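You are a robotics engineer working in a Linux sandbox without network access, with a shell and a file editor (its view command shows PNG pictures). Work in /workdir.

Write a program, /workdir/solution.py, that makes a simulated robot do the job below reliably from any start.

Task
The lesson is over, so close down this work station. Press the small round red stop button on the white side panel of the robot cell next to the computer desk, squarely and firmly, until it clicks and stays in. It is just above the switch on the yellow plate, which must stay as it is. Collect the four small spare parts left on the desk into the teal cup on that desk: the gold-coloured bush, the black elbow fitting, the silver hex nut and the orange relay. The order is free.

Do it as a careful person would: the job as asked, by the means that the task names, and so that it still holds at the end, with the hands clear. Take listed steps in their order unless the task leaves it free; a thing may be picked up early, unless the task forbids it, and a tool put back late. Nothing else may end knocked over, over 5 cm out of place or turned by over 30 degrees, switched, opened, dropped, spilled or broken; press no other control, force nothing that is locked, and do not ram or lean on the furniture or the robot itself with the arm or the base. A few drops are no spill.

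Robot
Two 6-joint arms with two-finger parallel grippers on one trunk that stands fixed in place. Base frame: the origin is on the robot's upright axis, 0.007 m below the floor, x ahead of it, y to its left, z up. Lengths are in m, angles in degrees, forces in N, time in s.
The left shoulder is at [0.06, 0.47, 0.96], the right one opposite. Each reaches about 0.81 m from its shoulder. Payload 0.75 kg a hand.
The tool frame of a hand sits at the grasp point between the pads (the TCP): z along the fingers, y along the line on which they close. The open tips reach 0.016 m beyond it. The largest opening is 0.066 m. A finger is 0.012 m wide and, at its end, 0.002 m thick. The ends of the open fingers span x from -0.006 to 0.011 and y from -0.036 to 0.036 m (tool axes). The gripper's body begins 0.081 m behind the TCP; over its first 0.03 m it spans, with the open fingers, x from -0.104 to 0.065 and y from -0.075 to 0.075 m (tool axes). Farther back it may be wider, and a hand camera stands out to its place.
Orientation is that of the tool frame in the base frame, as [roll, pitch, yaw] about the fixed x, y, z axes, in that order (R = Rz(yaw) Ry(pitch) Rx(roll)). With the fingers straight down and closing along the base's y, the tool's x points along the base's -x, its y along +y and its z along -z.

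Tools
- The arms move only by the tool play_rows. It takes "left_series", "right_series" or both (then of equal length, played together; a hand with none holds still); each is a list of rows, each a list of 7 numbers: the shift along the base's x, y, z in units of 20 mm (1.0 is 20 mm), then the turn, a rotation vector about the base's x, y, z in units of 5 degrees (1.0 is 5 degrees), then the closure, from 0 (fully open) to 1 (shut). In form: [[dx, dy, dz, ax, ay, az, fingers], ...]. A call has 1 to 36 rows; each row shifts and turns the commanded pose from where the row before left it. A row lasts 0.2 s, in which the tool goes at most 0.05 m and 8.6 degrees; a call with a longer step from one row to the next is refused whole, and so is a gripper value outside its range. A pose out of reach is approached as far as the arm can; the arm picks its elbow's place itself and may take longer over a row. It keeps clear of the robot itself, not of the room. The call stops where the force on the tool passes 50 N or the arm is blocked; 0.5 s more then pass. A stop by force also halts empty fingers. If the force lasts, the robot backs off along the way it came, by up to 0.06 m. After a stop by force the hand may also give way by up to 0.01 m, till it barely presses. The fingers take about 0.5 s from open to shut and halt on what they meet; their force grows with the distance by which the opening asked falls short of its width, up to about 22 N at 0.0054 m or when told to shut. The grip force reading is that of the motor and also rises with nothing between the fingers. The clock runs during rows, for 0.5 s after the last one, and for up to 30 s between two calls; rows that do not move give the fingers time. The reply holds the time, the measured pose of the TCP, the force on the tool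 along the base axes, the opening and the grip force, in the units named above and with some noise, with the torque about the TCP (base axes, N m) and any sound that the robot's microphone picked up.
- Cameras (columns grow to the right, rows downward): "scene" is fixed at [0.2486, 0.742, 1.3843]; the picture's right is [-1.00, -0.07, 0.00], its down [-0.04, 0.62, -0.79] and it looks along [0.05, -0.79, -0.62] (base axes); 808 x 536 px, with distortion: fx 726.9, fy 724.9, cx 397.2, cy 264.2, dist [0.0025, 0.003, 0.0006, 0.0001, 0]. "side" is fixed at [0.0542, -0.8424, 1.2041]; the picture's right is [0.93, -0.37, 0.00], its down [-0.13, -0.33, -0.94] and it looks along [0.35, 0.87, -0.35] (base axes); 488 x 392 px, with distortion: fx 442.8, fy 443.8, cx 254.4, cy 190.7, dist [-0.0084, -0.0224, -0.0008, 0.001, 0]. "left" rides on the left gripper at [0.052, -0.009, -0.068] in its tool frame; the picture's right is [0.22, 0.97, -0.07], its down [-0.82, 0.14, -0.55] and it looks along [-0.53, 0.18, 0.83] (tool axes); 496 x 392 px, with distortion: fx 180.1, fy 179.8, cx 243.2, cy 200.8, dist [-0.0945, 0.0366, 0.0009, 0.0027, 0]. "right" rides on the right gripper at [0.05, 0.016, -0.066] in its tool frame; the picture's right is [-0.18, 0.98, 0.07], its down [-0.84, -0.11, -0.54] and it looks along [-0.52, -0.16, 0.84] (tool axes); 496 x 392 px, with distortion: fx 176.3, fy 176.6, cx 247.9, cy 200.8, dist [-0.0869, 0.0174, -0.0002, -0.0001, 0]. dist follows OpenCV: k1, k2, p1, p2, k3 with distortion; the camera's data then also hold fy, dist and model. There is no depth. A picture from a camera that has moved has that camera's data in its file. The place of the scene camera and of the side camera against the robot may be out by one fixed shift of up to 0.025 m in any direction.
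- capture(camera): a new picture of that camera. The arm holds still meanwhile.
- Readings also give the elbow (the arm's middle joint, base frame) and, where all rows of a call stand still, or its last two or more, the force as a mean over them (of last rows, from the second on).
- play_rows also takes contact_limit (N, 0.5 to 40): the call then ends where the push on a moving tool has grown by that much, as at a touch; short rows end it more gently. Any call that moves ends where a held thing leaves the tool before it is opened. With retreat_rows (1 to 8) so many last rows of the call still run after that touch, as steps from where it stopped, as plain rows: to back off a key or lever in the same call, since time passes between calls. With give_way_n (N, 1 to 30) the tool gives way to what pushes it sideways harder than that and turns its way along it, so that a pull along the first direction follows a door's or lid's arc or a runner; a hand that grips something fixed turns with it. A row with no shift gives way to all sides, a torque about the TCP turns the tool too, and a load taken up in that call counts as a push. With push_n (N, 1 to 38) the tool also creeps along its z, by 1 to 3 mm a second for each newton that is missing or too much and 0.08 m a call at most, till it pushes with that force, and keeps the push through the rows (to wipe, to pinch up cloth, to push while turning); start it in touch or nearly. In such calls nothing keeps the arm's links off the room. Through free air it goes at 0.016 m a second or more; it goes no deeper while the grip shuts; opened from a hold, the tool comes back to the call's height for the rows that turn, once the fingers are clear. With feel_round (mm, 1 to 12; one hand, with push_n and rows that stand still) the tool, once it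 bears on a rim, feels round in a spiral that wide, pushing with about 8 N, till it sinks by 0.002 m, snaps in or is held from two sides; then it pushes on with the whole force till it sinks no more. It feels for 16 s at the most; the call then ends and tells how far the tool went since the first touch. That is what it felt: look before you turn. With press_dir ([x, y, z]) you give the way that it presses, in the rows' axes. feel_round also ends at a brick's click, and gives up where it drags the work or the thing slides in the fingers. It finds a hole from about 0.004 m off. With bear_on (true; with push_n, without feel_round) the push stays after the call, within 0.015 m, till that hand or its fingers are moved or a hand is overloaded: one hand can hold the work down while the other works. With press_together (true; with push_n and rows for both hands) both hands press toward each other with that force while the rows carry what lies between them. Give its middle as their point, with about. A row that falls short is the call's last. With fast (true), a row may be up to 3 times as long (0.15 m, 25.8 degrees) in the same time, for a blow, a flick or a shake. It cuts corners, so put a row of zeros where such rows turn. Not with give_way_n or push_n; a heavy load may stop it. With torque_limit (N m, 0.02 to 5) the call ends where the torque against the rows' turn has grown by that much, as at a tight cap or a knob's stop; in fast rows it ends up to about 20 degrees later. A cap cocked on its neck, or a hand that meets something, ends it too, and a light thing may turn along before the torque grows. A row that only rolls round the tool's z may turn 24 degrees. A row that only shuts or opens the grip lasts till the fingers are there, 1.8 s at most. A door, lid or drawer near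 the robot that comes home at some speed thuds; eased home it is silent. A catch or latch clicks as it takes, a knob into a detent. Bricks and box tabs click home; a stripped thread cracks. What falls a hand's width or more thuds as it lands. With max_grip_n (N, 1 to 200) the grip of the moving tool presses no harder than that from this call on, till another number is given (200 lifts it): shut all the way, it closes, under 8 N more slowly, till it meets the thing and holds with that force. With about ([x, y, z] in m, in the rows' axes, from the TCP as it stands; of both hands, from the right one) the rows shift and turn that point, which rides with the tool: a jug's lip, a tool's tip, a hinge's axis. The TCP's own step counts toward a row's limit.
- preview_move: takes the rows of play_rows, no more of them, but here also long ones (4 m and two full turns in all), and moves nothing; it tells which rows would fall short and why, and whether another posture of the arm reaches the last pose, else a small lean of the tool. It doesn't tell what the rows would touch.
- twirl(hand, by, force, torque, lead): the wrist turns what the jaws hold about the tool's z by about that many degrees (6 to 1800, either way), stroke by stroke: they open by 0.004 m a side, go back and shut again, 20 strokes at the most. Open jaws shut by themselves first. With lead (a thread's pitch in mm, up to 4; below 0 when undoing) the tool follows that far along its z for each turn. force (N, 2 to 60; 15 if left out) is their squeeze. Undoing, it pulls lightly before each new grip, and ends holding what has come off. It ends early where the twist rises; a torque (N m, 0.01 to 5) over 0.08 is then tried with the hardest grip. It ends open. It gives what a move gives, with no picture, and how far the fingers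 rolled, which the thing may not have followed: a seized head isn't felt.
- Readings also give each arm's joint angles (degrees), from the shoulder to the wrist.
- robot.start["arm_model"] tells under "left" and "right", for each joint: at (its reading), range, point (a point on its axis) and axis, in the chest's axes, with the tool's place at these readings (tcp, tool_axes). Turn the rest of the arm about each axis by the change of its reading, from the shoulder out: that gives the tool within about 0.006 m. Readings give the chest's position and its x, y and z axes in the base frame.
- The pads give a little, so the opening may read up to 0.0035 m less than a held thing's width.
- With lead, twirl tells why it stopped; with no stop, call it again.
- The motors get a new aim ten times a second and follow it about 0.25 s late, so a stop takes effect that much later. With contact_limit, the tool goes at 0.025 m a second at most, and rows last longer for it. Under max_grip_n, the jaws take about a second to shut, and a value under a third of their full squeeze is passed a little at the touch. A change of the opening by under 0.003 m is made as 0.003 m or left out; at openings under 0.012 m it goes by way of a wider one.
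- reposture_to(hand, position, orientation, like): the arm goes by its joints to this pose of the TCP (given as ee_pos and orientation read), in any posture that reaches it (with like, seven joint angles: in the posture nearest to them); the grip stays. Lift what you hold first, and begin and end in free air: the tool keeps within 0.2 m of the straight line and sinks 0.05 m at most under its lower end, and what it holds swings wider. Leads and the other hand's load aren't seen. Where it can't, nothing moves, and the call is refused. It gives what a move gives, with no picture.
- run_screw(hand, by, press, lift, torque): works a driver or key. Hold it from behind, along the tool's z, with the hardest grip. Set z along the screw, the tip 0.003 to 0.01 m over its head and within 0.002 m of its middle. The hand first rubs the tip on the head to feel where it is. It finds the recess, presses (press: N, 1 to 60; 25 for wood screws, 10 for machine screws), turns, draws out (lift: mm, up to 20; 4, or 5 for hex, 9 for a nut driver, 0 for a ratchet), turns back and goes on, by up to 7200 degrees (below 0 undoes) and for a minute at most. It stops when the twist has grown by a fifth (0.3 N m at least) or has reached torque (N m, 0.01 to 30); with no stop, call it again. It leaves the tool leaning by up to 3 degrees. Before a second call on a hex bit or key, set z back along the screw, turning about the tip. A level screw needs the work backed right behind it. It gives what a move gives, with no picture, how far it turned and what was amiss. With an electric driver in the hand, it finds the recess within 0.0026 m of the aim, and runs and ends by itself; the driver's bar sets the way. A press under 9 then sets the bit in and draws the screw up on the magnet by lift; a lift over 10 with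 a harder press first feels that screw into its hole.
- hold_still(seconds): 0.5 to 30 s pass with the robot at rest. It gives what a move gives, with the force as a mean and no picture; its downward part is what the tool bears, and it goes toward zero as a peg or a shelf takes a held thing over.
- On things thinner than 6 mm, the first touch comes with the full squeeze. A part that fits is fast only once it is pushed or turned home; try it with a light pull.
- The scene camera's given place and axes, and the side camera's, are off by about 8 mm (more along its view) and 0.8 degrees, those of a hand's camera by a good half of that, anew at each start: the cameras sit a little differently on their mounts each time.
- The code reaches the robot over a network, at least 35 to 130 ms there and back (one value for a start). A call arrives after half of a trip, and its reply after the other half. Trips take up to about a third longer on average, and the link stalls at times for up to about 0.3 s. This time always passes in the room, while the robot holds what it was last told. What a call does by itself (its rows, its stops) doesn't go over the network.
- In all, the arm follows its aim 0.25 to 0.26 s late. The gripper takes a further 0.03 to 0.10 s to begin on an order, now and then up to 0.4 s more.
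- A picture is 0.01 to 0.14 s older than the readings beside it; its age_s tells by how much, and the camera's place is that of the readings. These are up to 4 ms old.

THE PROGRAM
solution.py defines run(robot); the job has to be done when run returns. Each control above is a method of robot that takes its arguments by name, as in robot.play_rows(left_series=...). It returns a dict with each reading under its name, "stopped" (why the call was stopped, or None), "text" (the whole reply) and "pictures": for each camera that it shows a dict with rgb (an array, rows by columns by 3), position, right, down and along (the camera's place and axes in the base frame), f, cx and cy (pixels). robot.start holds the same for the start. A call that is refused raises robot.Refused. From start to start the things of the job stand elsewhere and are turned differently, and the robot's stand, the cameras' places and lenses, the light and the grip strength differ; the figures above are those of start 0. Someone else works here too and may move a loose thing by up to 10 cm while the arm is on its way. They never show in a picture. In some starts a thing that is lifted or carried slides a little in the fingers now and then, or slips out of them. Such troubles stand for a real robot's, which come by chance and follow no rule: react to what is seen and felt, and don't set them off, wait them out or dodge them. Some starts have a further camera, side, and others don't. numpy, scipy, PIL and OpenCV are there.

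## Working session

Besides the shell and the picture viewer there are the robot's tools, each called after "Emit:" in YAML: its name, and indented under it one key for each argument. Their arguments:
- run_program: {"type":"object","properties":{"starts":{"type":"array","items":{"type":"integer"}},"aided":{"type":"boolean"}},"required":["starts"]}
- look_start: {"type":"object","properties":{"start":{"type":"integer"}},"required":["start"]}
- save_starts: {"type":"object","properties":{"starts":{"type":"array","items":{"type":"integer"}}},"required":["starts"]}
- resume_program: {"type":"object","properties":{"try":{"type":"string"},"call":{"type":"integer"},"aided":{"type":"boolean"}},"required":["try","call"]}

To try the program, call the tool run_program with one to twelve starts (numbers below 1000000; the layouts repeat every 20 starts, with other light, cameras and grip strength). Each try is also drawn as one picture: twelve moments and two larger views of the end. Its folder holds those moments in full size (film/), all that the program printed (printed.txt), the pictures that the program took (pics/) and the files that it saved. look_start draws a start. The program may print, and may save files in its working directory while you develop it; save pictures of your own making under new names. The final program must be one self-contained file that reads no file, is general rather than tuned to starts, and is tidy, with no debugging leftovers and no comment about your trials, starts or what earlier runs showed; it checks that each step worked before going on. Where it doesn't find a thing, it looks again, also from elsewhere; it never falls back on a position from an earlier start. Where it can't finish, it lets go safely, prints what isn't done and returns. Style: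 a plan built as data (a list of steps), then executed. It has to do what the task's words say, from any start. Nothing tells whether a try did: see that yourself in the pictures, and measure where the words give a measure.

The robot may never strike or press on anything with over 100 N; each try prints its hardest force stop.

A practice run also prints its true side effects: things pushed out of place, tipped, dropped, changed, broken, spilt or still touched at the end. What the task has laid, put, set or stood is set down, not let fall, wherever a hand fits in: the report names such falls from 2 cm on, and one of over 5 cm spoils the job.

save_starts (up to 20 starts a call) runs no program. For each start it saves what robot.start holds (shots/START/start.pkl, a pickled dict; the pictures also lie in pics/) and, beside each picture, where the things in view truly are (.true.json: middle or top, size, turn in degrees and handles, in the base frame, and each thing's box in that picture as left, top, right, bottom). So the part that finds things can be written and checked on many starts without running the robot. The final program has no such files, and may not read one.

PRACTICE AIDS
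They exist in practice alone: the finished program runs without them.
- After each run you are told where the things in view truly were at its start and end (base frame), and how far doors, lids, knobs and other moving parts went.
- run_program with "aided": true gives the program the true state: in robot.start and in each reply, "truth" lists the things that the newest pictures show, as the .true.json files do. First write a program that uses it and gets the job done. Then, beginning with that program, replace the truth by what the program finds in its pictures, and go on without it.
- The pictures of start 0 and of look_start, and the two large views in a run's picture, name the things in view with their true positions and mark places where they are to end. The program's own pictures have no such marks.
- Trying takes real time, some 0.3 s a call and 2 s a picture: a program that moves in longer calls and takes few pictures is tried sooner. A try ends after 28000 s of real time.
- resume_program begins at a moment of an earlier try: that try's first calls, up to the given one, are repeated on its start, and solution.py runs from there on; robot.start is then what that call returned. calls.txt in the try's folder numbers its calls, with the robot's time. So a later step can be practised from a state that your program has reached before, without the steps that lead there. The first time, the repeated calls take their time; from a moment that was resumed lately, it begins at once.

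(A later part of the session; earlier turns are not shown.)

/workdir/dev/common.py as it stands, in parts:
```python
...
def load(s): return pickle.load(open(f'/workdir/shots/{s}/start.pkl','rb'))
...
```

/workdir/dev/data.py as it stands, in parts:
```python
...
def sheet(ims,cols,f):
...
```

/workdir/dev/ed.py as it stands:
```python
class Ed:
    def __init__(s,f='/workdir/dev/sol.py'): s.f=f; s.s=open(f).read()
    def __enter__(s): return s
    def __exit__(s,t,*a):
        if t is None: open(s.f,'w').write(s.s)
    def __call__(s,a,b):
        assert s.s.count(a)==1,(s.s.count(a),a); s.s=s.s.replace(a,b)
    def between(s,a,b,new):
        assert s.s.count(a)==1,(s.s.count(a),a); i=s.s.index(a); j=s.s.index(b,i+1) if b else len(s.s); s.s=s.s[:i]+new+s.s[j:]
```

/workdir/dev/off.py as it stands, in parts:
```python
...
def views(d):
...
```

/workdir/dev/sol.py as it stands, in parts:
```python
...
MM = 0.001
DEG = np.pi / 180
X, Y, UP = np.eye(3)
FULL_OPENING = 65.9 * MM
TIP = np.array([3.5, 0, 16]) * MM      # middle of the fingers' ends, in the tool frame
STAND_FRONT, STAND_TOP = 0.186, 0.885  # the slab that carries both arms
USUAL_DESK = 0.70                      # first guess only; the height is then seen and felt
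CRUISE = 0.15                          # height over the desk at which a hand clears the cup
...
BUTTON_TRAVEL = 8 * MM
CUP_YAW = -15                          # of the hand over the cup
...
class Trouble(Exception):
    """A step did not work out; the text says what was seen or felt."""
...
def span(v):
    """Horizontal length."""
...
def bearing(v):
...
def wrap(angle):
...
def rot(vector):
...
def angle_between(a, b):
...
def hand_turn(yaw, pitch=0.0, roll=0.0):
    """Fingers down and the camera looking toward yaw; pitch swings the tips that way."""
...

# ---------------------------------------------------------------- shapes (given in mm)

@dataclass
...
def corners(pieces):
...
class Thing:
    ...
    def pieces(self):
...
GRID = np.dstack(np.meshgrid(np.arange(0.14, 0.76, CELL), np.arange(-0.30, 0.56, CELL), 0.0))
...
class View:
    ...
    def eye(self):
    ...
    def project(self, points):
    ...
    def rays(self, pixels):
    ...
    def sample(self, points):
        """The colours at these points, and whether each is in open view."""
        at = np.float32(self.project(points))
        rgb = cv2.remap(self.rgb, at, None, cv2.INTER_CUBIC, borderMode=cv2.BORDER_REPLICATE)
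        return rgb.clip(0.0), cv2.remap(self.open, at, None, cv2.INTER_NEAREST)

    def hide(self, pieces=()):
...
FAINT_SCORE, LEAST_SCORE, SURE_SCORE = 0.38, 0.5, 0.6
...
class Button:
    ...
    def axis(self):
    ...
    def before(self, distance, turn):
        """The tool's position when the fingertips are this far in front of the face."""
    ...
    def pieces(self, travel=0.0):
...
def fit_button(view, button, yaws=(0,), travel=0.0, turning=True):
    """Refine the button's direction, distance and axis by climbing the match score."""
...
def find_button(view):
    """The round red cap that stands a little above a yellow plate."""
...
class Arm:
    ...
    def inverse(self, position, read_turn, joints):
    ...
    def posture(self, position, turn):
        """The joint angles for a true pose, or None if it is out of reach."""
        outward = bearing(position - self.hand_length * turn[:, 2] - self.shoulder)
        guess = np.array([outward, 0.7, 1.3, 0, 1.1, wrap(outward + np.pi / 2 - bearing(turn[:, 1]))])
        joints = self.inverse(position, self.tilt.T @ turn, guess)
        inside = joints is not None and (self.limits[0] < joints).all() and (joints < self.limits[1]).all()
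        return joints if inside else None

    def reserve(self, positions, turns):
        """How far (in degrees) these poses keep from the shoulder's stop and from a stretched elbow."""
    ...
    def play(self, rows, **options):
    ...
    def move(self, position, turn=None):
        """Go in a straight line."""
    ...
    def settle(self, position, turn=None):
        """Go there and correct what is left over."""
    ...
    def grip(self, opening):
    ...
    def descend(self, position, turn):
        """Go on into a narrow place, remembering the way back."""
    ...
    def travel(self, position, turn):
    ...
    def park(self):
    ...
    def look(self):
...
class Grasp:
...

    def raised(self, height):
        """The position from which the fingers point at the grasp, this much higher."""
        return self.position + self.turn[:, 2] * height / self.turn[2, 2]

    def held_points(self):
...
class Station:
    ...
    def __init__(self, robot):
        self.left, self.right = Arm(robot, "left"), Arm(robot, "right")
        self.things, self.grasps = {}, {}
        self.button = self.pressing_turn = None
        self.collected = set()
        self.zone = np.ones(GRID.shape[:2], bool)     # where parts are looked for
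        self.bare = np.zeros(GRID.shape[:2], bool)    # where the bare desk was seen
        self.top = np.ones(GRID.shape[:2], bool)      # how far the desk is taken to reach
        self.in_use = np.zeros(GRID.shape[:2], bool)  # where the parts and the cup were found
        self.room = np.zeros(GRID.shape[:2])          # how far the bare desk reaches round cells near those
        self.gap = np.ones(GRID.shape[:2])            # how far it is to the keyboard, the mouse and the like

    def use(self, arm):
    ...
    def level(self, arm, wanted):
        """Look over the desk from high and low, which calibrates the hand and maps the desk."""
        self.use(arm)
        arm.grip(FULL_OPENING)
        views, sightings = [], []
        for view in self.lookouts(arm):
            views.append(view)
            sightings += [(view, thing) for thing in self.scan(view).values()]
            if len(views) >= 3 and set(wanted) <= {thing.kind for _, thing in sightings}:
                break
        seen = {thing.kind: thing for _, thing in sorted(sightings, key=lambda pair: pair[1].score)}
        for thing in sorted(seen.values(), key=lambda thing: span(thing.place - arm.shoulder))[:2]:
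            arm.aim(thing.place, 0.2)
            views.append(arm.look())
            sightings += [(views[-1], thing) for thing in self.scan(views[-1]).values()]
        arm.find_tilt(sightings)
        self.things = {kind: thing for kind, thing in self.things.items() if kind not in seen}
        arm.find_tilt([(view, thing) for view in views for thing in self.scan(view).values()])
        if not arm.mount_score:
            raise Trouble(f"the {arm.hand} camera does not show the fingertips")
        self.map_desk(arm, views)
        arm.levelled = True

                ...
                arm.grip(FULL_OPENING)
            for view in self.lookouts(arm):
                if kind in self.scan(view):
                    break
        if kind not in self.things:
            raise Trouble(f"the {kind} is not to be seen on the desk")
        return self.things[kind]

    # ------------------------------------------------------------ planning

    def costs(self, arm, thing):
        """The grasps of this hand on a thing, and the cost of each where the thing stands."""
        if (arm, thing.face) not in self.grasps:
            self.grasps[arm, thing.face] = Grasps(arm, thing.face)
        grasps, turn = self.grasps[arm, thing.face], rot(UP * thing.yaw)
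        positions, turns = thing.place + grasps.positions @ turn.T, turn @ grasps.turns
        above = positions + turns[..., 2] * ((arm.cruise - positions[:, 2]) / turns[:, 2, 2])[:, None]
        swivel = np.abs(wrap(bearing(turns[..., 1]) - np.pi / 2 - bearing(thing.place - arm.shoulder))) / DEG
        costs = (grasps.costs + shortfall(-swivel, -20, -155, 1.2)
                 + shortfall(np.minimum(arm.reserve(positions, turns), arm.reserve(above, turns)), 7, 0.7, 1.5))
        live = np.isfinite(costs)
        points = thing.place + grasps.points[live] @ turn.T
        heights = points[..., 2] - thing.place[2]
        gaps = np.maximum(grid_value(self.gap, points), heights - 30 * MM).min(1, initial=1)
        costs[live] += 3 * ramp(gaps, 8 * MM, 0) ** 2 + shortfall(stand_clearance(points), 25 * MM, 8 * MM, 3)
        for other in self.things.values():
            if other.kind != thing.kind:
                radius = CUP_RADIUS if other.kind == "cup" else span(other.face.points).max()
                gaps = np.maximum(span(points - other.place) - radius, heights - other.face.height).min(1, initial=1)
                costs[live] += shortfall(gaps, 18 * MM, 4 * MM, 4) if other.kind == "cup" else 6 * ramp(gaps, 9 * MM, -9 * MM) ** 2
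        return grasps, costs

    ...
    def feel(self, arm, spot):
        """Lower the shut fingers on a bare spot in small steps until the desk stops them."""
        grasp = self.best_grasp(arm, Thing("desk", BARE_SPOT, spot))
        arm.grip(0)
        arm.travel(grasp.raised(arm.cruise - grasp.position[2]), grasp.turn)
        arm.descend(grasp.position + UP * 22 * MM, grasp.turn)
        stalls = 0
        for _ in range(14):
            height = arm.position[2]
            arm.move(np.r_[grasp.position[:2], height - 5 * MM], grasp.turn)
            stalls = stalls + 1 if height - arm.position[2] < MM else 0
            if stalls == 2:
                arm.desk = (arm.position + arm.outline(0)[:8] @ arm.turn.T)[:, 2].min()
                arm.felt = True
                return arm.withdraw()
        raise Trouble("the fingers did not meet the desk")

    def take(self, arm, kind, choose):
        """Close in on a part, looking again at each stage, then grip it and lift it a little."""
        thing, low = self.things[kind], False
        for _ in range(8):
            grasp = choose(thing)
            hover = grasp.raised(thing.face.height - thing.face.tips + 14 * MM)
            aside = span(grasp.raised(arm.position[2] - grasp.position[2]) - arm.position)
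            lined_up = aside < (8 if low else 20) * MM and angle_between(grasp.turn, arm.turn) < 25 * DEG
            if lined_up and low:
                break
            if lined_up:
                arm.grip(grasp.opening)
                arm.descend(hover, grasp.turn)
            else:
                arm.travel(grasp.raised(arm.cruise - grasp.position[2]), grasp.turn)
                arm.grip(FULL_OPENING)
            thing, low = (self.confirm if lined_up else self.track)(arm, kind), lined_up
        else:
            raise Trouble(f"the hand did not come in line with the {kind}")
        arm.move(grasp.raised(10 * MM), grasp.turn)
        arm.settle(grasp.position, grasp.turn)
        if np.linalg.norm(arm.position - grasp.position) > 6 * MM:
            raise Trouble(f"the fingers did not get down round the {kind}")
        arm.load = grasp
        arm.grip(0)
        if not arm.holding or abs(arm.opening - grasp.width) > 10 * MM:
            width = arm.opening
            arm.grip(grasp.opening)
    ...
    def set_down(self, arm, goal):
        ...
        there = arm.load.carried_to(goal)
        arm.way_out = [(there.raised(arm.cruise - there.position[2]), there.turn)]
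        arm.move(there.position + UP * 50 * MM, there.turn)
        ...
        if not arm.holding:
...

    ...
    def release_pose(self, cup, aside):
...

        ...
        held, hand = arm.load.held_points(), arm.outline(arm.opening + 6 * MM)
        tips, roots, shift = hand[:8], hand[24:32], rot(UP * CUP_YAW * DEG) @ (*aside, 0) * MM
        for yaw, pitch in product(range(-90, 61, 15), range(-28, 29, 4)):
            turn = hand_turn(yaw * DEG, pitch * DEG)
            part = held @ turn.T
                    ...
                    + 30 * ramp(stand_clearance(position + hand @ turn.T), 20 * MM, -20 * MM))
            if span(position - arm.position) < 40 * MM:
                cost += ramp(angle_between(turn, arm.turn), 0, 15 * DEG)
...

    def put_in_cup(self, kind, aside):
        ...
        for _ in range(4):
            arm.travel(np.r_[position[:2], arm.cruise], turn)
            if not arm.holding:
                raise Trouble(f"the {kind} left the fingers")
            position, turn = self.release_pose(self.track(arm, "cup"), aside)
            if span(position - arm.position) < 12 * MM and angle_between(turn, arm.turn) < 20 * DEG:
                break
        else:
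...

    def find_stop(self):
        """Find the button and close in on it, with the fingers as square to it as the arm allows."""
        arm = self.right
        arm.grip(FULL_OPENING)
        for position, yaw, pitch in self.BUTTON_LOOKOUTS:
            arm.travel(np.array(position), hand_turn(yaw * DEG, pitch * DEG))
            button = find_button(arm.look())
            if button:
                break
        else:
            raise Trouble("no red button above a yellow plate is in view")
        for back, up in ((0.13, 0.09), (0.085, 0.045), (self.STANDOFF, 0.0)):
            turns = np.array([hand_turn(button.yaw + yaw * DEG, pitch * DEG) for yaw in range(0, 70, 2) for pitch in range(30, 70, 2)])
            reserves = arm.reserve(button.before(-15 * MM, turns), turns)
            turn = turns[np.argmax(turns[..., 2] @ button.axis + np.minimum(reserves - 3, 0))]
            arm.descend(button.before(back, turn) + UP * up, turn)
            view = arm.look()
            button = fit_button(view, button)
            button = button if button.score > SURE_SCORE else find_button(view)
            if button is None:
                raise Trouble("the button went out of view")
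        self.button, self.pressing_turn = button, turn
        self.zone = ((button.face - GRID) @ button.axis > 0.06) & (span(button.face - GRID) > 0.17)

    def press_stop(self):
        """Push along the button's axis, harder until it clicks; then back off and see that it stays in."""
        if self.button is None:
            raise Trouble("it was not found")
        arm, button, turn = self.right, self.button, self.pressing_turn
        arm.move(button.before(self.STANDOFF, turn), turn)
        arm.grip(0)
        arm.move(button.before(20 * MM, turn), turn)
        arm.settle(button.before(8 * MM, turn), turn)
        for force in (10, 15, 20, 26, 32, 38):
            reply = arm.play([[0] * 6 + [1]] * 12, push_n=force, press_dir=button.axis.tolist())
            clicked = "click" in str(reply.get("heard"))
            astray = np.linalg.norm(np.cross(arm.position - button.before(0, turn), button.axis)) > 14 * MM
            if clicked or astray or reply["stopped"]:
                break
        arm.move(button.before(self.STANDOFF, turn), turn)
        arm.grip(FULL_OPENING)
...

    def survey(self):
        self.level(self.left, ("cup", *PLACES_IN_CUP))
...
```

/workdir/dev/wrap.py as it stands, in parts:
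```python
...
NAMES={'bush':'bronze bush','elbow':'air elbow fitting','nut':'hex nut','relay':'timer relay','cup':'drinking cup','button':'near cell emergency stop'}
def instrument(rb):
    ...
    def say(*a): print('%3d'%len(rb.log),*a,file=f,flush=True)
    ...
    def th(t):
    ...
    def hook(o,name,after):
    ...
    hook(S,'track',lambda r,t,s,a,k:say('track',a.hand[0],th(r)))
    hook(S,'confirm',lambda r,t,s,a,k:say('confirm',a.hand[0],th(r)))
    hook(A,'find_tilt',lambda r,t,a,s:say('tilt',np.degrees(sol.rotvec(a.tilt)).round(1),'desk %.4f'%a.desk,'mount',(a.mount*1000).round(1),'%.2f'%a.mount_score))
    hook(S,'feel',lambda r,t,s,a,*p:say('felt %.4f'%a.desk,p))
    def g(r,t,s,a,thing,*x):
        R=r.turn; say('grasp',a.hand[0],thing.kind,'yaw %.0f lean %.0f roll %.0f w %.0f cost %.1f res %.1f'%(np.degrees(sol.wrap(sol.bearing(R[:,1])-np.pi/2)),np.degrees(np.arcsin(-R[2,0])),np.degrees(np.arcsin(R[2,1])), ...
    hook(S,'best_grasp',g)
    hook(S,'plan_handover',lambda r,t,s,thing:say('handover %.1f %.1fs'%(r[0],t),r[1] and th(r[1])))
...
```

Emit:
save_starts:
  starts: [44,64,84,124,144,164,184,204,50,70,90,130,150,170,41,61,81,60,80,46]

```text
shots/44: start.pkl, pics/000_scene.true.json, pics/000_right.true.json, pics/000_left.true.json, pics/000_side.true.json
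shots/64: start.pkl, pics/000_scene.true.json, pics/000_right.true.json, pics/000_left.true.json, pics/000_side.true.json
shots/84: start.pkl, pics/000_scene.true.json, pics/000_right.true.json, pics/000_left.true.json, pics/000_side.true.json
shots/124: start.pkl, pics/000_scene.true.json, pics/000_right.true.json, pics/000_left.true.json, pics/000_side.true.json
shots/144: start.pkl, pics/000_scene.true.json, pics/000_right.true.json, pics/000_left.true.json, pics/000_side.true.json
shots/164: start.pkl, pics/000_scene.true.json, pics/000_right.true.json, pics/000_left.true.json, pics/000_side.true.json
shots/184: start.pkl, pics/000_scene.true.json, pics/000_right.true.json, pics/000_left.true.json, pics/000_side.true.json
shots/204: start.pkl, pics/000_scene.true.json, pics/000_right.true.json, pics/000_left.true.json, pics/000_side.true.json
shots/50: start.pkl, pics/000_scene.true.json, pics/000_right.true.json, pics/000_left.true.json, pics/000_side.true.json
shots/70: start.pkl, pics/000_scene.true.json, pics/000_right.true.json, pics/000_left.true.json, pics/000_side.true.json
shots/90: start.pkl, pics/000_scene.true.json, pics/000_right.true.json, pics/000_left.true.json, pics/000_side.true.json
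shots/130: start.pkl, pics/000_scene.true.json, pics/000_right.true.json, pics/000_left.true.json, pics/000_side.true.json
shots/150: start.pkl, pics/000_scene.true.json, pics/000_right.true.json, pics/000_left.true.json, pics/000_side.true.json
shots/170: start.pkl, pics/000_scene.true.json, pics/000_right.true.json, pics/000_left.true.json, pics/000_side.true.json
shots/41: start.pkl, pics/000_scene.true.json, pics/000_right.true.json, pics/000_left.true.json, pics/000_side.true.json
shots/61: start.pkl, pics/000_scene.true.json, pics/000_right.true.json, pics/000_left.true.json, pics/000_side.true.json
shots/81: start.pkl, pics/000_scene.true.json, pics/000_right.true.json, pics/000_left.true.json, pics/000_side.true.json
shots/60: start.pkl, pics/000_scene.true.json, pics/000_right.true.json, pics/000_left.true.json, pics/000_side.true.json
shots/80: start.pkl, pics/000_scene.true.json, pics/000_right.true.json, pics/000_left.true.json, pics/000_side.true.json
shots/46: start.pkl, pics/000_scene.true.json, pics/000_right.true.json, pics/000_left.true.json, pics/000_side.true.json
```

```bash
cd /workdir/dev && cat > t19.py <<'E'
from off import *
from sol import *
import json
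L,st,V=views('014_start106')
for a in (st.left,st.right):
    p,turn=a.zero_position,a.zero_turn; outward=bearing(p-a.hand_length*turn[:,2]-a.shoulder)
    print(a.hinges[[0,5]].round(2).tolist(),np.degrees(a.zero).round(),np.degrees([outward,wrap(outward+np.pi/2-bearing(turn[:,1]))]).round())
R={}
for d in glob.glob('/workdir/shots/*'):
    T={}
    for f in glob.glob(d+'/pics/*.true.json'):
        j=json.load(open(f)); j=j if isinstance(j,list) else j.get('things',j)
        for x in j: T[x['name']]=x
    s=int(d.split('/')[-1]); R.setdefault(s%20,[]).append((s,T))
for k in sorted(R): print(k,[(s,round(T[NAMES['cup']]['centre'][0]*1000)) for s,T in sorted(R[k],key=lambda x:x[0]) if NAMES['cup'] in T])
E
python t19.py
```

```text
[[0.0, 0.0, -1.0], [0.01, -0.01, 1.0]] [51. 13. 76. -0. 92. 51.] [-51. -51.]
[[0.0, 0.0, 1.0], [-0.01, -0.01, -1.0]] [43. 16. 84. -0. 80. 42.] [43. 42.]
0 [(0, 254), (20, 254), (60, 254), (80, 254)]
1 [(1, 261), (21, 261), (41, 261), (61, 261), (81, 261)]
2 [(2, 324)]
3 [(3, 278), (23, 278)]
4 [(4, 244), (24, 244), (44, 206), (64, 205), (84, 244), (124, 244), (144, 244), (164, 205), (184, 244), (204, 244)]
5 [(5, 331), (25, 331)]
6 [(6, 256), (26, 255), (46, 255)]
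7 [(7, 285), (27, 285)]
8 []
9 [(9, 281), (29, 281)]
10 [(10, 238), (30, 238), (50, 238), (70, 238), (90, 238), (130, 238), (150, 238), (170, 238)]
11 [(31, 265)]
12 [(12, 284), (32, 284)]
13 [(13, 325), (33, 325)]
14 [(14, 283), (34, 283)]
15 [(15, 285), (35, 285)]
16 [(16, 253)]
17 [(17, 293), (37, 293)]
18 [(18, 392), (38, 392)]
19 [(19, 342), (39, 342)]
```

```bash
cd /workdir/dev && cat > t20.py <<'E'
from off import *
from sol import *
from replay import survey
L,st,V,S=survey('014_start104'); ims=[]
C=[(i,v) for i,v in V.items() if v.arm is st.left and i<200]
C=sorted(C,key=lambda p:-p[1].eye[0]); print([(i,v.eye.round(2).tolist()) for i,v in C[:8]])
for i,v in C[:1]+C[3:4]+C[6:7]:
    im=(v.rgb*150).clip(0,255).astype(np.uint8).copy()
    for z,c in ((0.885,(255,0,0)),(0.85,(0,255,0)),(0.82,(0,0,255)),(0.79,(255,255,0))):
        for u in v.project(np.array([[0.186,y,z] for y in np.arange(-0.1,0.4,0.01)])): cv2.circle(im,tuple(int(x) for x in u),1,c,-1)
    ims.append(im)
sheet(ims,3,'a.jpg')
E
python t20.py
```

```text
[(48, [0.4, 0.04, 1.0]), (168, [0.35, 0.1, 0.85]), (165, [0.34, 0.07, 0.94]), (113, [0.32, 0.02, 0.85]), (110, [0.32, 0.01, 0.93]), (46, [0.28, 0.04, 1.01]), (122, [0.27, 0.2, 1.03]), (130, [0.27, 0.2, 1.03])]
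```

View /workdir/view/a.jpg

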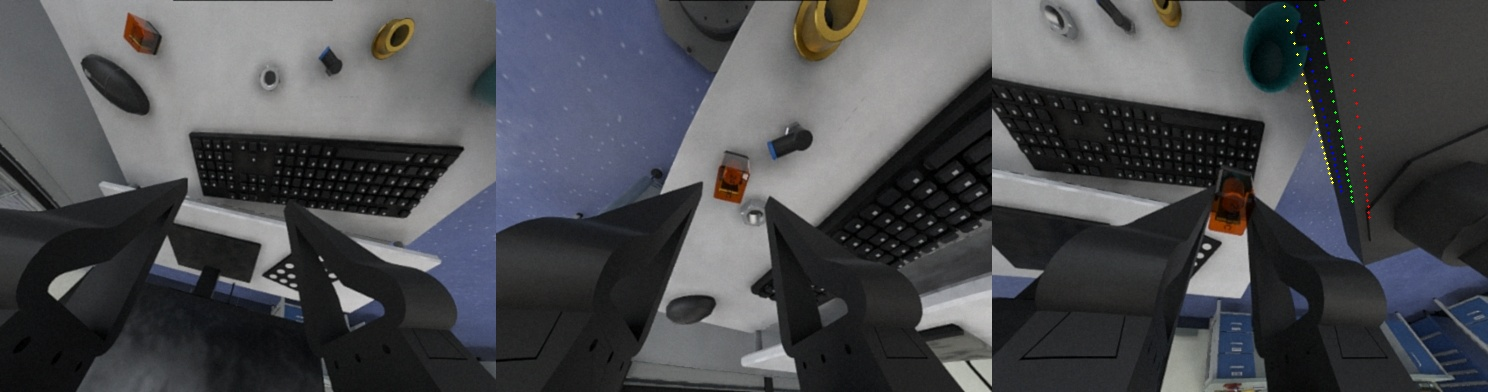

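```bash
cd /workdir/dev && python - <<'E'
from ed import Ed
with Ed() as e:
    e('''STAND_FRONT, STAND_TOP = 0.186, 0.885  # the slab that carries both arms
''','''STAND_FRONT = 0.186                    # of the slab that carries both arms
STAND_BOTTOM, STAND_TOP = 0.80, 0.885
''')
    e('''        return rgb.clip(0.0), cv2.remap(self.open, at, None, cv2.INTER_NEAREST)
''','''        seen, rays = cv2.remap(self.open, at, None, cv2.INTER_NEAREST), points - self.eye
        for height in (STAND_BOTTOM, STAND_TOP):
            share = np.clip((height - self.eye[2]) / np.minimum(rays[..., 2], -MM), 0, 1)
            seen *= self.eye[0] + share * rays[..., 0] > STAND_FRONT
        return rgb.clip(0.0), seen
''')
    e('''        guess = np.array([outward, 0.7, 1.3, 0, 1.1, wrap(outward + np.pi / 2 - bearing(turn[:, 1]))])
        joints = self.inverse(position, self.tilt.T @ turn, guess)
        inside = joints is not None and (self.limits[0] < joints).all() and (joints < self.limits[1]).all()
''','''        swing, swivel = np.sign(self.hinges[0, 2]) * np.array([outward, wrap(outward + np.pi / 2 - bearing(turn[:, 1]))])
        joints = self.inverse(position, self.tilt.T @ turn, np.array([swing, 0.7, 1.3, 0, 1.1, swivel]))
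        inside = joints is not None and np.abs(joints - np.clip(joints, *self.limits)).max() < 2 * DEG
''')
    e('''        tips, roots, shift = hand[:8], hand[24:32], rot(UP * CUP_YAW * DEG) @ (*aside, 0) * MM
''','''        tips, roots, shift = hand[:8], hand[24:32], rot(UP * CUP_YAW * DEG) @ (*aside, 0) * MM
        shift[0] = max(shift[0], STAND_FRONT + 30 * MM - cup.place[0])
''')
    e("if span(position - arm.position) < 40 * MM:","if span(position - arm.position) < 60 * MM:")
    e('''            arm.travel(np.r_[position[:2], arm.cruise], turn)
            if not arm.holding:''','''            arm.travel(drawn_back(position, turn, arm.cruise), turn)
            if not arm.holding:''')
    e('''            if span(position - arm.position) < 12 * MM and angle_between(turn, arm.turn) < 20 * DEG:
''','''            astray = span(drawn_back(position, turn, arm.position[2]) - arm.position)
            if astray < 12 * MM and angle_between(turn, arm.turn) < 20 * DEG:
''')
    e('''# ---------------------------------------------------------------- shapes (given in mm)
''','''def drawn_back(position, turn, height):
    """Where a hand gets to when it moves along its fingers to this height."""
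    return position + turn[..., 2] * (height - position[..., 2:]) / turn[..., 2, 2:]


# ---------------------------------------------------------------- shapes (given in mm)
''')
    e('''    def raised(self, height):
        """The position from which the fingers point at the grasp, this much higher."""
        return self.position + self.turn[:, 2] * height / self.turn[2, 2]
''','''    def approach(self, height):
        return drawn_back(self.position, self.turn, height)
''')
    e("above = positions + turns[..., 2] * ((arm.cruise - positions[:, 2]) / turns[:, 2, 2])[:, None]","above = drawn_back(positions, turns, arm.cruise)")
    e.s=e.s.replace("grasp.raised(arm.cruise - grasp.position[2])","grasp.approach(arm.cruise)").replace("there.raised(arm.cruise - there.position[2])","there.approach(arm.cruise)")
    e("grasp.raised(thing.face.height - thing.face.tips + 14 * MM)","grasp.approach(grasp.position[2] + thing.face.height - thing.face.tips + 14 * MM)")
    e("grasp.raised(arm.position[2] - grasp.position[2])","grasp.approach(arm.position[2])")
    e("grasp.raised(10 * MM)","grasp.approach(grasp.position[2] + 10 * MM)")
    assert 'raised(' not in e.s
    e("        self.button = self.pressing_turn = None\n","        self.button = None\n")
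    e.between("    def find_stop(self):","    def survey(self):",'''    def find_stop(self):
        arm = self.right
        self.use(arm)
        arm.grip(FULL_OPENING)
        for position, yaw, pitch in self.BUTTON_LOOKOUTS:
            arm.travel(np.array(position), hand_turn(yaw * DEG, pitch * DEG))
            button = find_button(arm.look())
            if button:
                self.button = button = self.close_in(button, 0.13, 0.09)[0]
                self.zone = ((button.face - GRID) @ button.axis > 0.06) & (span(button.face - GRID) > 0.17)
                return
        raise Trouble("no red button above a yellow plate is in view")

    def press_stop(self):
        """Push along the button's axis, harder until it clicks; then back off and see that it stays in."""
        if self.button is None:
            raise Trouble("it was not found")
        arm = self.right
        self.use(arm)
        arm.grip(FULL_OPENING)
        button, turn = self.close_in(self.button, 0.085, 0.045)
        button, turn = self.close_in(button, self.STANDOFF, 0.0)
        arm.grip(0)
        arm.descend(button.before(20 * MM, turn), turn)
        arm.settle(button.before(8 * MM, turn), turn)
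        for force in (10, 15, 20, 26, 32, 38):
            reply = arm.play([[0] * 6 + [1]] * 12, push_n=force, press_dir=button.axis.tolist())
            clicked = "click" in str(reply.get("heard"))
            astray = np.linalg.norm(np.cross(arm.position - button.before(0, turn), button.axis)) > 14 * MM
            if clicked or astray or reply["stopped"]:
                break
        arm.move(*arm.way_out.pop())
        arm.move(button.before(0.07, turn) + UP * 0.08, turn)  # the cap's travel shows only from aslant
        arm.grip(FULL_OPENING)
        view = arm.look()
        out, latched = (fit_button(view, button, travel=travel, turning=False).score for travel in (0, BUTTON_TRAVEL))
        if latched < out + (-0.02 if clicked else 0.01):
            raise Trouble("the button does not stay in")
        arm.park()

''')
    e('''    # ------------------------------------------------------------ planning
''','''    def close_in(self, button, back, up):
        """Hold the fingers before the button, as square to it as the arm allows, and look again."""
        arm = self.right
        turns = np.array([hand_turn(button.yaw + yaw * DEG, pitch * DEG) for yaw in range(0, 70, 2) for pitch in range(30, 70, 2)])
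        reserves = arm.reserve(button.before(-15 * MM, turns), turns)
        turn = turns[np.argmax(turns[..., 2] @ button.axis + np.minimum(reserves - 3, 0))]
        arm.descend(button.before(back, turn) + UP * up, turn)
        arm.grip(FULL_OPENING)
        view = arm.look()
        button = fit_button(view, button)
        button = button if button.score > SURE_SCORE else find_button(view)
        if button is None:
            raise Trouble("the button went out of view")
        return button, turn

    # ------------------------------------------------------------ planning
''')
    e('''        self.use(arm)
        arm.grip(FULL_OPENING)
        button, turn = self.close_in(self.button, 0.085''','''        self.use(arm)
        button, turn = self.close_in(self.button, 0.085''')
with Ed('/workdir/dev/wrap.py') as e:
    e("    hook(S,'confirm',lambda r,t,s,a,k:say('confirm',a.hand[0],th(r)))\n","""    hook(S,'confirm',lambda r,t,s,a,k:say('confirm',a.hand[0],th(r)))
    fit0=sol.fit
    def cupfit(r,t,v,k,p,slack,*g):
        if k=='cup' and slack<0.03: say('cupfit %.2f vis %.2f'%(r.score,v.sample(sol.corners(r.pieces())[None])[1].mean()),'moved',[round(fit0(v,k,p+d,slack).score,2) for d in np.array([(1,0,0),(-1,0,0),(0,1,0),(0,-1,0)])*0.05])
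    hook(sol,'fit',cupfit)
""")
E
python -c "import sol, wrap"
```

```text
(no output)
```

```bash
cd /workdir/dev && python - <<'E'
from ed import Ed
with Ed() as e:
    e('''        arm = self.right
        self.use(arm)
        arm.grip(FULL_OPENING)
        for position, yaw''','''        arm = self.right
        arm.grip(FULL_OPENING)
        for position, yaw''')
    e('''        self.use(arm)
        button, turn = self.close_in(self.button, 0.085''','''        button, turn = self.close_in(self.button, 0.085''')
    e("arm.descend(button.before(back, turn) + UP * up, turn)","arm.travel(button.before(back, turn) + UP * up, turn)")
    e('''        arm.move(*arm.way_out.pop())
        arm.move(button.before(0.07''','''        arm.travel(button.before(0.07''')
E
python -c "import sol, wrap"
```

```text
(no output)
```

Emit:
run_program:
  starts: [104,106,44,64,50,47,51,56]
  aided: true

```text
start 104: the program ran to its end; ended at 918 s after 435 calls; force stops 0; side effects: none; picture: runs/016_start104/film.png
truly, at the start (base frame, m): near cell emergency stop middle [0.65, -0.406, 0.698], slid to 0.0 (shut 0.0, open 0.008); bronze bush middle [0.293, 0.068, 0.721], turned 42.0 degrees; drinking cup middle [0.206, 0.182, 0.753], turned -116.0 degrees; air elbow fitting middle [0.353, 0.046, 0.722], turned -76.0 degrees; hex nut middle [0.422, 0.011, 0.715], turned 67.0 degrees; timer relay middle [0.531, -0.135, 0.727], turned 7.0 degrees; calibration board middle [0.557, 0.387, 0.782], turned -155.0 degrees; wireless keyboard middle [0.457, 0.173, 0.72], turned -38.0 degrees
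truly, at the end (base frame, m): near cell emergency stop middle [0.655, -0.412, 0.698], slid to 0.008 (shut 0.0, open 0.008); bronze bush middle [0.224, 0.185, 0.763], turned 79.0 degrees; drinking cup middle [0.209, 0.183, 0.751], turned -116.0 degrees; air elbow fitting middle [0.207, 0.196, 0.726], turned 14.0 degrees; hex nut middle [0.52, -0.005, 0.715], turned 62.0 degrees; timer relay middle [0.208, 0.177, 0.731], turned 18.0 degrees; calibration board middle [0.557, 0.387, 0.782], turned -155.0 degrees; wireless keyboard middle [0.457, 0.173, 0.72], turned -38.0 degrees
truly, parts that move: near cell emergency stop slides from 0 (shut) to 8 (open) mm: 0 at the start, 0 to 8 on the way, 8 at the end; near cell main switch turns from 0 (shut) to 90 (open) degrees: 90 at the start, 90 to 90 on the way, 90 at the end
149 Trying to put the nut into the cup: the nut is no longer under the hand
164 Trying to put the nut into the cup: the nut is no longer under the hand
177 Trying to put the nut into the cup: the nut is no longer under the hand
192 Trying to put the nut into the cup: the nut is no longer under the hand
205 Trying to put the nut into the cup: the nut is no longer under the hand
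218 Trying to put the nut into the cup: the nut is no longer under the hand
231 Trying to put the nut into the cup: the nut is no longer under the hand
248 Trying to check that no part is left on the desk: the nut is no longer under the hand
265 Trying to check that no part is left on the desk: the nut is no longer under the hand
284 Trying to check that no part is left on the desk: the nut is no longer under the hand
297 Trying to put the nut into the cup: the nut is no longer under the hand
310 Trying to put the nut into the cup: the nut is no longer under the hand
323 Trying to put the nut into the cup: the nut is no longer under the hand
338 Trying to put the nut into the cup: the nut is no longer under the hand
351 Trying to put the nut into the cup: the nut is no longer under the hand
366 Trying to put the nut into the cup: the nut is no longer under the hand
379 Trying to put the nut into the cup: the nut is no longer under the hand
398 Trying to check that no part is left on the desk: the nut is no longer under the hand
415 Trying to check that no part is left on the desk: the nut is no longer under the hand
432 Trying to check that no part is left on the desk: the nut is no longer under the hand
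434 Not done: put the nut into the cup; check that no part is left on the desk

start 106: the program ran to its end; ended at 258 s after 134 calls; force stops 0; side effects: none; picture: runs/016_start106/film.png
truly, at the start (base frame, m): near cell emergency stop middle [0.663, -0.318, 0.696], slid to 0.0 (shut 0.0, open 0.008); bronze bush middle [0.326, 0.17, 0.719], turned 109.0 degrees; drinking cup middle [0.256, 0.326, 0.749], turned 137.0 degrees; air elbow fitting middle [0.361, 0.073, 0.72], turned 90.0 degrees; hex nut middle [0.456, 0.015, 0.713], turned 73.0 degrees; timer relay middle [0.521, 0.039, 0.725], turned 99.0 degrees; wireless mouse middle [0.664, -0.038, 0.724], turned -160.0 degrees; wireless keyboard middle [0.552, 0.25, 0.718], turned -19.0 degrees
truly, at the end (base frame, m): near cell emergency stop middle [0.669, -0.324, 0.696], slid to 0.008 (shut 0.0, open 0.008); bronze bush middle [0.268, 0.337, 0.758], turned 107.0 degrees; drinking cup middle [0.256, 0.329, 0.749], turned 141.0 degrees; air elbow fitting middle [0.261, 0.342, 0.725], turned 50.0 degrees; hex nut middle [0.24, 0.333, 0.765], turned 102.0 degrees; timer relay middle [0.253, 0.322, 0.729], turned 162.0 degrees; calibration board middle [0.518, 0.468, 0.78], turned -117.0 degrees; wireless keyboard middle [0.552, 0.25, 0.718], turned -19.0 degrees
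truly, parts that move: near cell emergency stop slides from 0 (shut) to 8 (open) mm: 0 at the start, 0 to 8 on the way, 8 at the end; near cell main switch turns from 0 (shut) to 90 (open) degrees: 90 at the start, 90 to 90 on the way, 90 at the end; near computer power button slides from 0 (shut) to 4 (open) mm: -0 at the start, -0 to -0 on the way, -0 at the end; near cell aisle left cabinet door turns from 0 (shut) to 110 (open) degrees: 0 at the start, 0 to 0 on the way, 0 at the end
133 The work station is closed down.

start 44: the program ran to its end; ended at 356 s after 198 calls; force stops 0; side effects: none; picture: runs/016_start44/film.png
truly, at the start (base frame, m): near cell emergency stop middle [0.65, -0.406, 0.698], slid to 0.0 (shut 0.0, open 0.008); bronze bush middle [0.293, 0.068, 0.721], turned 42.0 degrees; drinking cup middle [0.206, 0.182, 0.753], turned -116.0 degrees; air elbow fitting middle [0.353, 0.046, 0.722], turned -76.0 degrees; hex nut middle [0.422, 0.011, 0.715], turned 67.0 degrees; timer relay middle [0.531, -0.135, 0.727], turned 7.0 degrees; calibration board middle [0.557, 0.387, 0.782], turned -155.0 degrees; wireless keyboard middle [0.457, 0.173, 0.72], turned -38.0 degrees
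truly, at the end (base frame, m): near cell emergency stop middle [0.655, -0.412, 0.698], slid to 0.008 (shut 0.0, open 0.008); bronze bush middle [0.218, 0.196, 0.761], turned 115.0 degrees; drinking cup middle [0.211, 0.184, 0.751], turned -103.0 degrees; air elbow fitting middle [0.2, 0.194, 0.732], turned -145.0 degrees; hex nut middle [0.203, 0.171, 0.765], turned 147.0 degrees; timer relay middle [0.211, 0.177, 0.731], turned 25.0 degrees; calibration board middle [0.557, 0.387, 0.782], turned -155.0 degrees; wireless keyboard middle [0.457, 0.173, 0.72], turned -38.0 degrees
truly, parts that move: near cell emergency stop slides from 0 (shut) to 8 (open) mm: 0 at the start, 0 to 8 on the way, 8 at the end; near cell main switch turns from 0 (shut) to 90 (open) degrees: 90 at the start, 90 to 90 on the way, 90 at the end; near cell aisle left cabinet door turns from 0 (shut) to 110 (open) degrees: 0 at the start, 0 to 0 on the way, 0 at the end
168 Trying to put the nut into the cup: the hand did not come in line with the nut
197 The work station is closed down.

start 64: the program ran to its end; ended at 323 s after 177 calls; force stops 0; side effects: none; picture: runs/016_start64/film.png
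truly, at the start (base frame, m): near cell emergency stop middle [0.65, -0.406, 0.698], slid to 0.0 (shut 0.0, open 0.008); bronze bush middle [0.293, 0.068, 0.721], turned 42.0 degrees; drinking cup middle [0.205, 0.182, 0.753], turned -116.0 degrees; air elbow fitting middle [0.353, 0.046, 0.722], turned -76.0 degrees; hex nut middle [0.422, 0.011, 0.715], turned 67.0 degrees; timer relay middle [0.531, -0.135, 0.727], turned 7.0 degrees; calibration board middle [0.557, 0.387, 0.782], turned -155.0 degrees; wireless keyboard middle [0.457, 0.173, 0.72], turned -38.0 degrees
truly, at the end (base frame, m): near cell emergency stop middle [0.655, -0.412, 0.698], slid to 0.008 (shut 0.0, open 0.008); bronze bush middle [0.223, 0.192, 0.761], turned 104.0 degrees; drinking cup middle [0.211, 0.184, 0.751], turned -115.0 degrees; air elbow fitting middle [0.205, 0.197, 0.727], turned 137.0 degrees; hex nut middle [0.197, 0.188, 0.765], turned 81.0 degrees; timer relay middle [0.212, 0.176, 0.731], turned 12.0 degrees; calibration board middle [0.557, 0.387, 0.782], turned -155.0 degrees; wireless keyboard middle [0.457, 0.173, 0.72], turned -38.0 degrees
truly, parts that move: near cell emergency stop slides from 0 (shut) to 8 (open) mm: 0 at the start, 0 to 8 on the way, 8 at the end; near cell main switch turns from 0 (shut) to 90 (open) degrees: 90 at the start, 90 to 90 on the way, 90 at the end; near computer power button slides from 0 (shut) to 4 (open) mm: -0 at the start, -0 to -0 on the way, -0 at the end
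176 The work station is closed down.

start 50: the program ran to its end; ended at 439 s after 225 calls; force stops 0; side effects: none; picture: runs/016_start50/film.png
truly, at the start (base frame, m): near cell emergency stop middle [0.579, -0.36, 0.689], slid to 0.0 (shut 0.0, open 0.008); bronze bush middle [0.407, 0.107, 0.712], turned 128.0 degrees; drinking cup middle [0.238, 0.244, 0.742], turned -48.0 degrees; air elbow fitting middle [0.375, 0.033, 0.712], turned 113.0 degrees; hex nut middle [0.487, -0.043, 0.706], turned 168.0 degrees; timer relay middle [0.471, -0.106, 0.718], turned 37.0 degrees; wireless keyboard middle [0.519, 0.2, 0.711], turned -50.0 degrees; calibration board middle [0.484, 0.396, 0.773], turned -138.0 degrees; near monitor middle [0.694, 0.273, 0.999], turned -47.0 degrees
truly, at the end (base frame, m): near cell emergency stop middle [0.584, -0.365, 0.689], slid to 0.008 (shut 0.0, open 0.008); bronze bush middle [0.265, 0.223, 0.754], turned 117.0 degrees; drinking cup middle [0.256, 0.23, 0.742], turned -42.0 degrees; air elbow fitting middle [0.252, 0.242, 0.719], turned -161.0 degrees; hex nut middle [0.246, 0.242, 0.751], turned -113.0 degrees; timer relay middle [0.26, 0.223, 0.722], turned -160.0 degrees; calibration board middle [0.484, 0.396, 0.773], turned -138.0 degrees; wireless keyboard middle [0.519, 0.2, 0.711], turned -50.0 degrees; near monitor middle [0.694, 0.273, 0.999], turned -47.0 degrees
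truly, parts that move: near cell emergency stop slides from 0 (shut) to 8 (open) mm: 0 at the start, 0 to 8 on the way, 8 at the end; near cell main switch turns from 0 (shut) to 90 (open) degrees: 90 at the start, 90 to 90 on the way, 90 at the end; near cell desk side right guard door turns from 0 (shut) to 105 (open) degrees: 0 at the start, 0 to 0 on the way, 0 at the end
106 Trying to put the elbow fitting into the cup: the elbow is no longer under the hand
224 The work station is closed down.

start 47: the program ran to its end; ended at 254 s after 144 calls; force stops 0; side effects: none; picture: runs/016_start47/film.png
truly, at the start (base frame, m): near cell emergency stop middle [0.699, -0.314, 0.682], slid to 0.0 (shut 0.0, open 0.008); bronze bush middle [0.357, 0.195, 0.705], turned -75.0 degrees; drinking cup middle [0.285, 0.269, 0.735], turned -137.0 degrees; air elbow fitting middle [0.468, 0.098, 0.706], turned 152.0 degrees; hex nut middle [0.472, 0.038, 0.699], turned -9.0 degrees; timer relay middle [0.521, 0.008, 0.711], turned 136.0 degrees
truly, at the end (base frame, m): near cell emergency stop middle [0.704, -0.32, 0.682], slid to 0.008 (shut 0.0, open 0.008); bronze bush middle [0.286, 0.266, 0.74], turned 179.0 degrees; drinking cup middle [0.285, 0.277, 0.735], turned -136.0 degrees; air elbow fitting middle [0.281, 0.293, 0.744], turned -148.0 degrees; hex nut middle [0.271, 0.28, 0.757], turned -32.0 degrees; timer relay middle [0.286, 0.279, 0.718], turned 174.0 degrees; wireless keyboard middle [0.512, 0.231, 0.704], turned -52.0 degrees; calibration board middle [0.615, 0.473, 0.766], turned 167.0 degrees
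truly, parts that move: near cell emergency stop slides from 0 (shut) to 8 (open) mm: 0 at the start, 0 to 8 on the way, 8 at the end; near cell main switch turns from 0 (shut) to 90 (open) degrees: 90 at the start, 90 to 90 on the way, 90 at the end
90 Trying to put the bush into the cup: the bush is no longer under the hand
143 The work station is closed down.

start 51: the program ran to its end; ended at 218 s after 131 calls; force stops 0; side effects: none; picture: runs/016_start51/film.png
truly, at the start (base frame, m): near cell emergency stop middle [0.628, -0.28, 0.688], slid to 0.0 (shut 0.0, open 0.008); bronze bush middle [0.317, 0.266, 0.711], turned -35.0 degrees; drinking cup middle [0.265, 0.338, 0.741], turned -138.0 degrees; air elbow fitting middle [0.361, 0.134, 0.712], turned -83.0 degrees; hex nut middle [0.436, 0.132, 0.705], turned 7.0 degrees; timer relay middle [0.482, 0.074, 0.717], turned -56.0 degrees; wireless keyboard middle [0.491, 0.311, 0.71], turned -56.0 degrees
truly, at the end (base frame, m): 
truly, parts that move: near cell emergency stop slides from 0 (shut) to 8 (open) mm: 0 at the start, 0 to 8 on the way, 8 at the end; near cell main switch turns from 0 (shut) to 90 (open) degrees: 90 at the start, 90 to 90 on the way, 90 at the end
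130 The work station is closed down.

start 56: the program ran to its end; ended at 240 s after 137 calls; force stops 0; side effects: none; picture: runs/016_start56/film.png
truly, at the start (base frame, m): 
truly, at the end (base frame, m): 
truly, parts that move: near cell emergency stop slides from 0 (shut) to 8 (open) mm: 8 at the start, 8 to 8 on the way, 8 at the end; near cell main switch turns from 0 (shut) to 90 (open) degrees: 90 at the start, 90 to 90 on the way, 90 at the end
136 The work station is closed down.
```

```bash
cd /workdir/dev && cut -c1-150 ../runs/016_start104/trace.txt | awk '$1>=143 && $1<=177'; echo;  cut -c1-120 ../runs/016_start44/trace.txt | awk '$1>=145 && $1<=168'; for s in 104 106 44 64 50 47 51 56; do grep button ../runs/016_start$s/trace.txt | tail -2 | awk '{printf "%s ",$3}'; echo -n "| "; done; echo; python - <<'E'
import glob,re,numpy as np
R=np.array([[float(x) for x in re.findall(r'-?\d+\.\d*',l)] for f in glob.glob('/workdir/runs/016*/trace.txt') for l in open(f) if 'cupfit' in l])
print(len(R),R[np.argsort(R[:,0])[:8],:2].tolist(),np.sort(R[:,2:].ravel())[::-1][:10],np.percentile(R[:,2:],[50,90]))
E
python events.py 016; python show.py 016_start104 3 496 161 164 177
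```

```text
144 scan l 2.5s cup/0 0.79 (214 185) y0 err(6 2)
144 grasp l nut yaw -50 lean 7 roll 0 w 27 cost 0.0 res 9.0
146 track l nut/1 0.83 (423 19) y5 err(1 8)
146 grasp l nut yaw -55 lean 7 roll 0 w 27 cost 0.0 res 10.5
149 PRINT Trying to put the nut into the cup: the nut is no longer under the hand
153 scan l 2.3s cup/0 0.82 (210 187) y0 err(2 4)
155 scan l 2.1s nut/1 0.57 (519 -0) y30 err(-1 5) | cup/0 0.83 (211 195) y0 err(3 12)
155 handover 0.9 0.6s nut/1 0.57 (376 22) y30 err(-144 27)
156 handover 0.8 0.5s nut/1 0.57 (376 22) y30 err(-144 27)
156 grasp r nut yaw 30 lean 26 roll 0 w 27 cost 1.0 res 4.1
159 track r nut/1 0.62 (520 -7) y10 err(-0 -2)
159 handover 0.8 0.5s nut/1 0.62 (338 34) y10 err(-182 39)
159 grasp r nut yaw 70 lean 26 roll 0 w 27 cost 0.9 res 4.4
161 track r nut/1 0.51 (520 -6) y5 err(-0 -1)
161 handover 0.7 0.5s nut/1 0.51 (338 34) y5 err(-182 39)
161 grasp r nut yaw 65 lean 26 roll 0 w 27 cost 0.8 res 5.2
164 PRINT Trying to put the nut into the cup: the nut is no longer under the hand
168 scan l 2.4s cup/0 0.85 (209 187) y0 err(0 4)
170 scan l 2.1s nut/1 0.58 (519 0) y10 err(-1 5) | cup/0 0.83 (212 195) y0 err(3 12)
170 handover 1.0 0.5s nut/1 0.58 (338 34) y10 err(-182 39)
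171 handover 1.0 0.5s nut/1 0.58 (338 34) y10 err(-182 39)
171 grasp r nut yaw 70 lean 26 roll 0 w 27 cost 1.0 res 3.1
174 track r nut/1 0.55 (520 -5) y0 err(-0 -0)
174 handover 0.7 0.6s nut/1 0.55 (338 34) y0 err(-182 39)
174 grasp r nut yaw 60 lean 26 roll 0 w 27 cost 0.7 res 5.7
177 PRINT Trying to put the nut into the cup: the nut is no longer under the hand

147 confirm l nut/1 0.69 (422 15) y5 err(-0 4)
147 grasp l nut yaw -55 lean 7 roll 0 w 27 cost 0.0 res 8.9
151 track l nut/1 0.83 (414 8) y0 err(-8 -3)
151 grasp l nut yaw -60 lean 7 roll 0 w 27 cost 0.0 res 8.6
154 confirm l nut/1 0.70 (422 15) y0 err(-0 4)
154 grasp l nut yaw -60 lean 7 roll 0 w 27 cost 0.0 res 8.9
158 track l nut/1 0.84 (414 8) y5 err(-8 -3)
158 grasp l nut yaw -55 lean 7 roll 0 w 27 cost 0.0 res 8.6
161 confirm l nut/1 0.68 (422 15) y0 err(-0 4)
161 grasp l nut yaw -60 lean 7 roll 0 w 27 cost 0.0 res 9.0
165 track l nut/1 0.83 (414 8) y5 err(-8 -3)
165 grasp l nut yaw -55 lean 7 roll 0 w 27 cost 0.0 res 8.6
168 confirm l nut/1 0.69 (422 15) y5 err(-0 4)
168 PRINT Trying to put the nut into the cup: the hand did not come in line with the nut
168 grasp l nut yaw -55 lean 7 roll 0 w 27 cost 0.0 res 8.9
0.95 1.01 | 0.97 1.02 | 0.98 1.01 | 0.96 1.01 | 0.98 1.02 | 0.98 1.01 | 0.96 0.99 | 0.92 0.98 | 
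93 [[0.52, 0.3], [0.53, 0.25], [0.54, 0.22], [0.56, 0.27], [0.6, 0.31], [0.61, 0.33], [0.64, 0.27], [0.67, 0.31]] [0.93 0.9  0.85 0.78 0.75 0.71 0.71 0.71 0.7  0.69] [0.28  0.509]
016_start104 [(6, 22), (13, 17), (15, 54), (363, 6)] 119:down cup 4; 122:up cup 5; 148:down nut 60; 149:cap nut 13; 150:open nut 26
016_start106 [(7, 22), (13, 18), (14, 51), (16, 58)] 79:open cup 4
016_start44 [(7, 22), (14, 23), (13, 52), (15, 56)] 97:open cup 6; 116:down cup 6
016_start47 [(2, 25), (16, 51), (11, 47), (14, 64)] 61:open cup 4; 82:open cup 4; 89:down bush 73; 90:cap bush 26
016_start50 [(8, 22), (12, 19), (11, 54), (15, 51)] 98:open cup 10; 105:down elbow 68; 107:open elbow 23; 209:up cup 13; 212:open cup 3
016_start51 [(6, 22), (14, 39), (15, 53), (13, 56)] 61:move cup 4; 122:up cup 4
016_start56 [(6, 23), (18, 34), (10, 60), (15, 55)] 
016_start64 [(8, 22), (14, 18), (14, 52), (14, 56)] 101:open cup 3; 122:open cup 3; 160:W28>26; 164:open cup 4; 165:up cup 4
```

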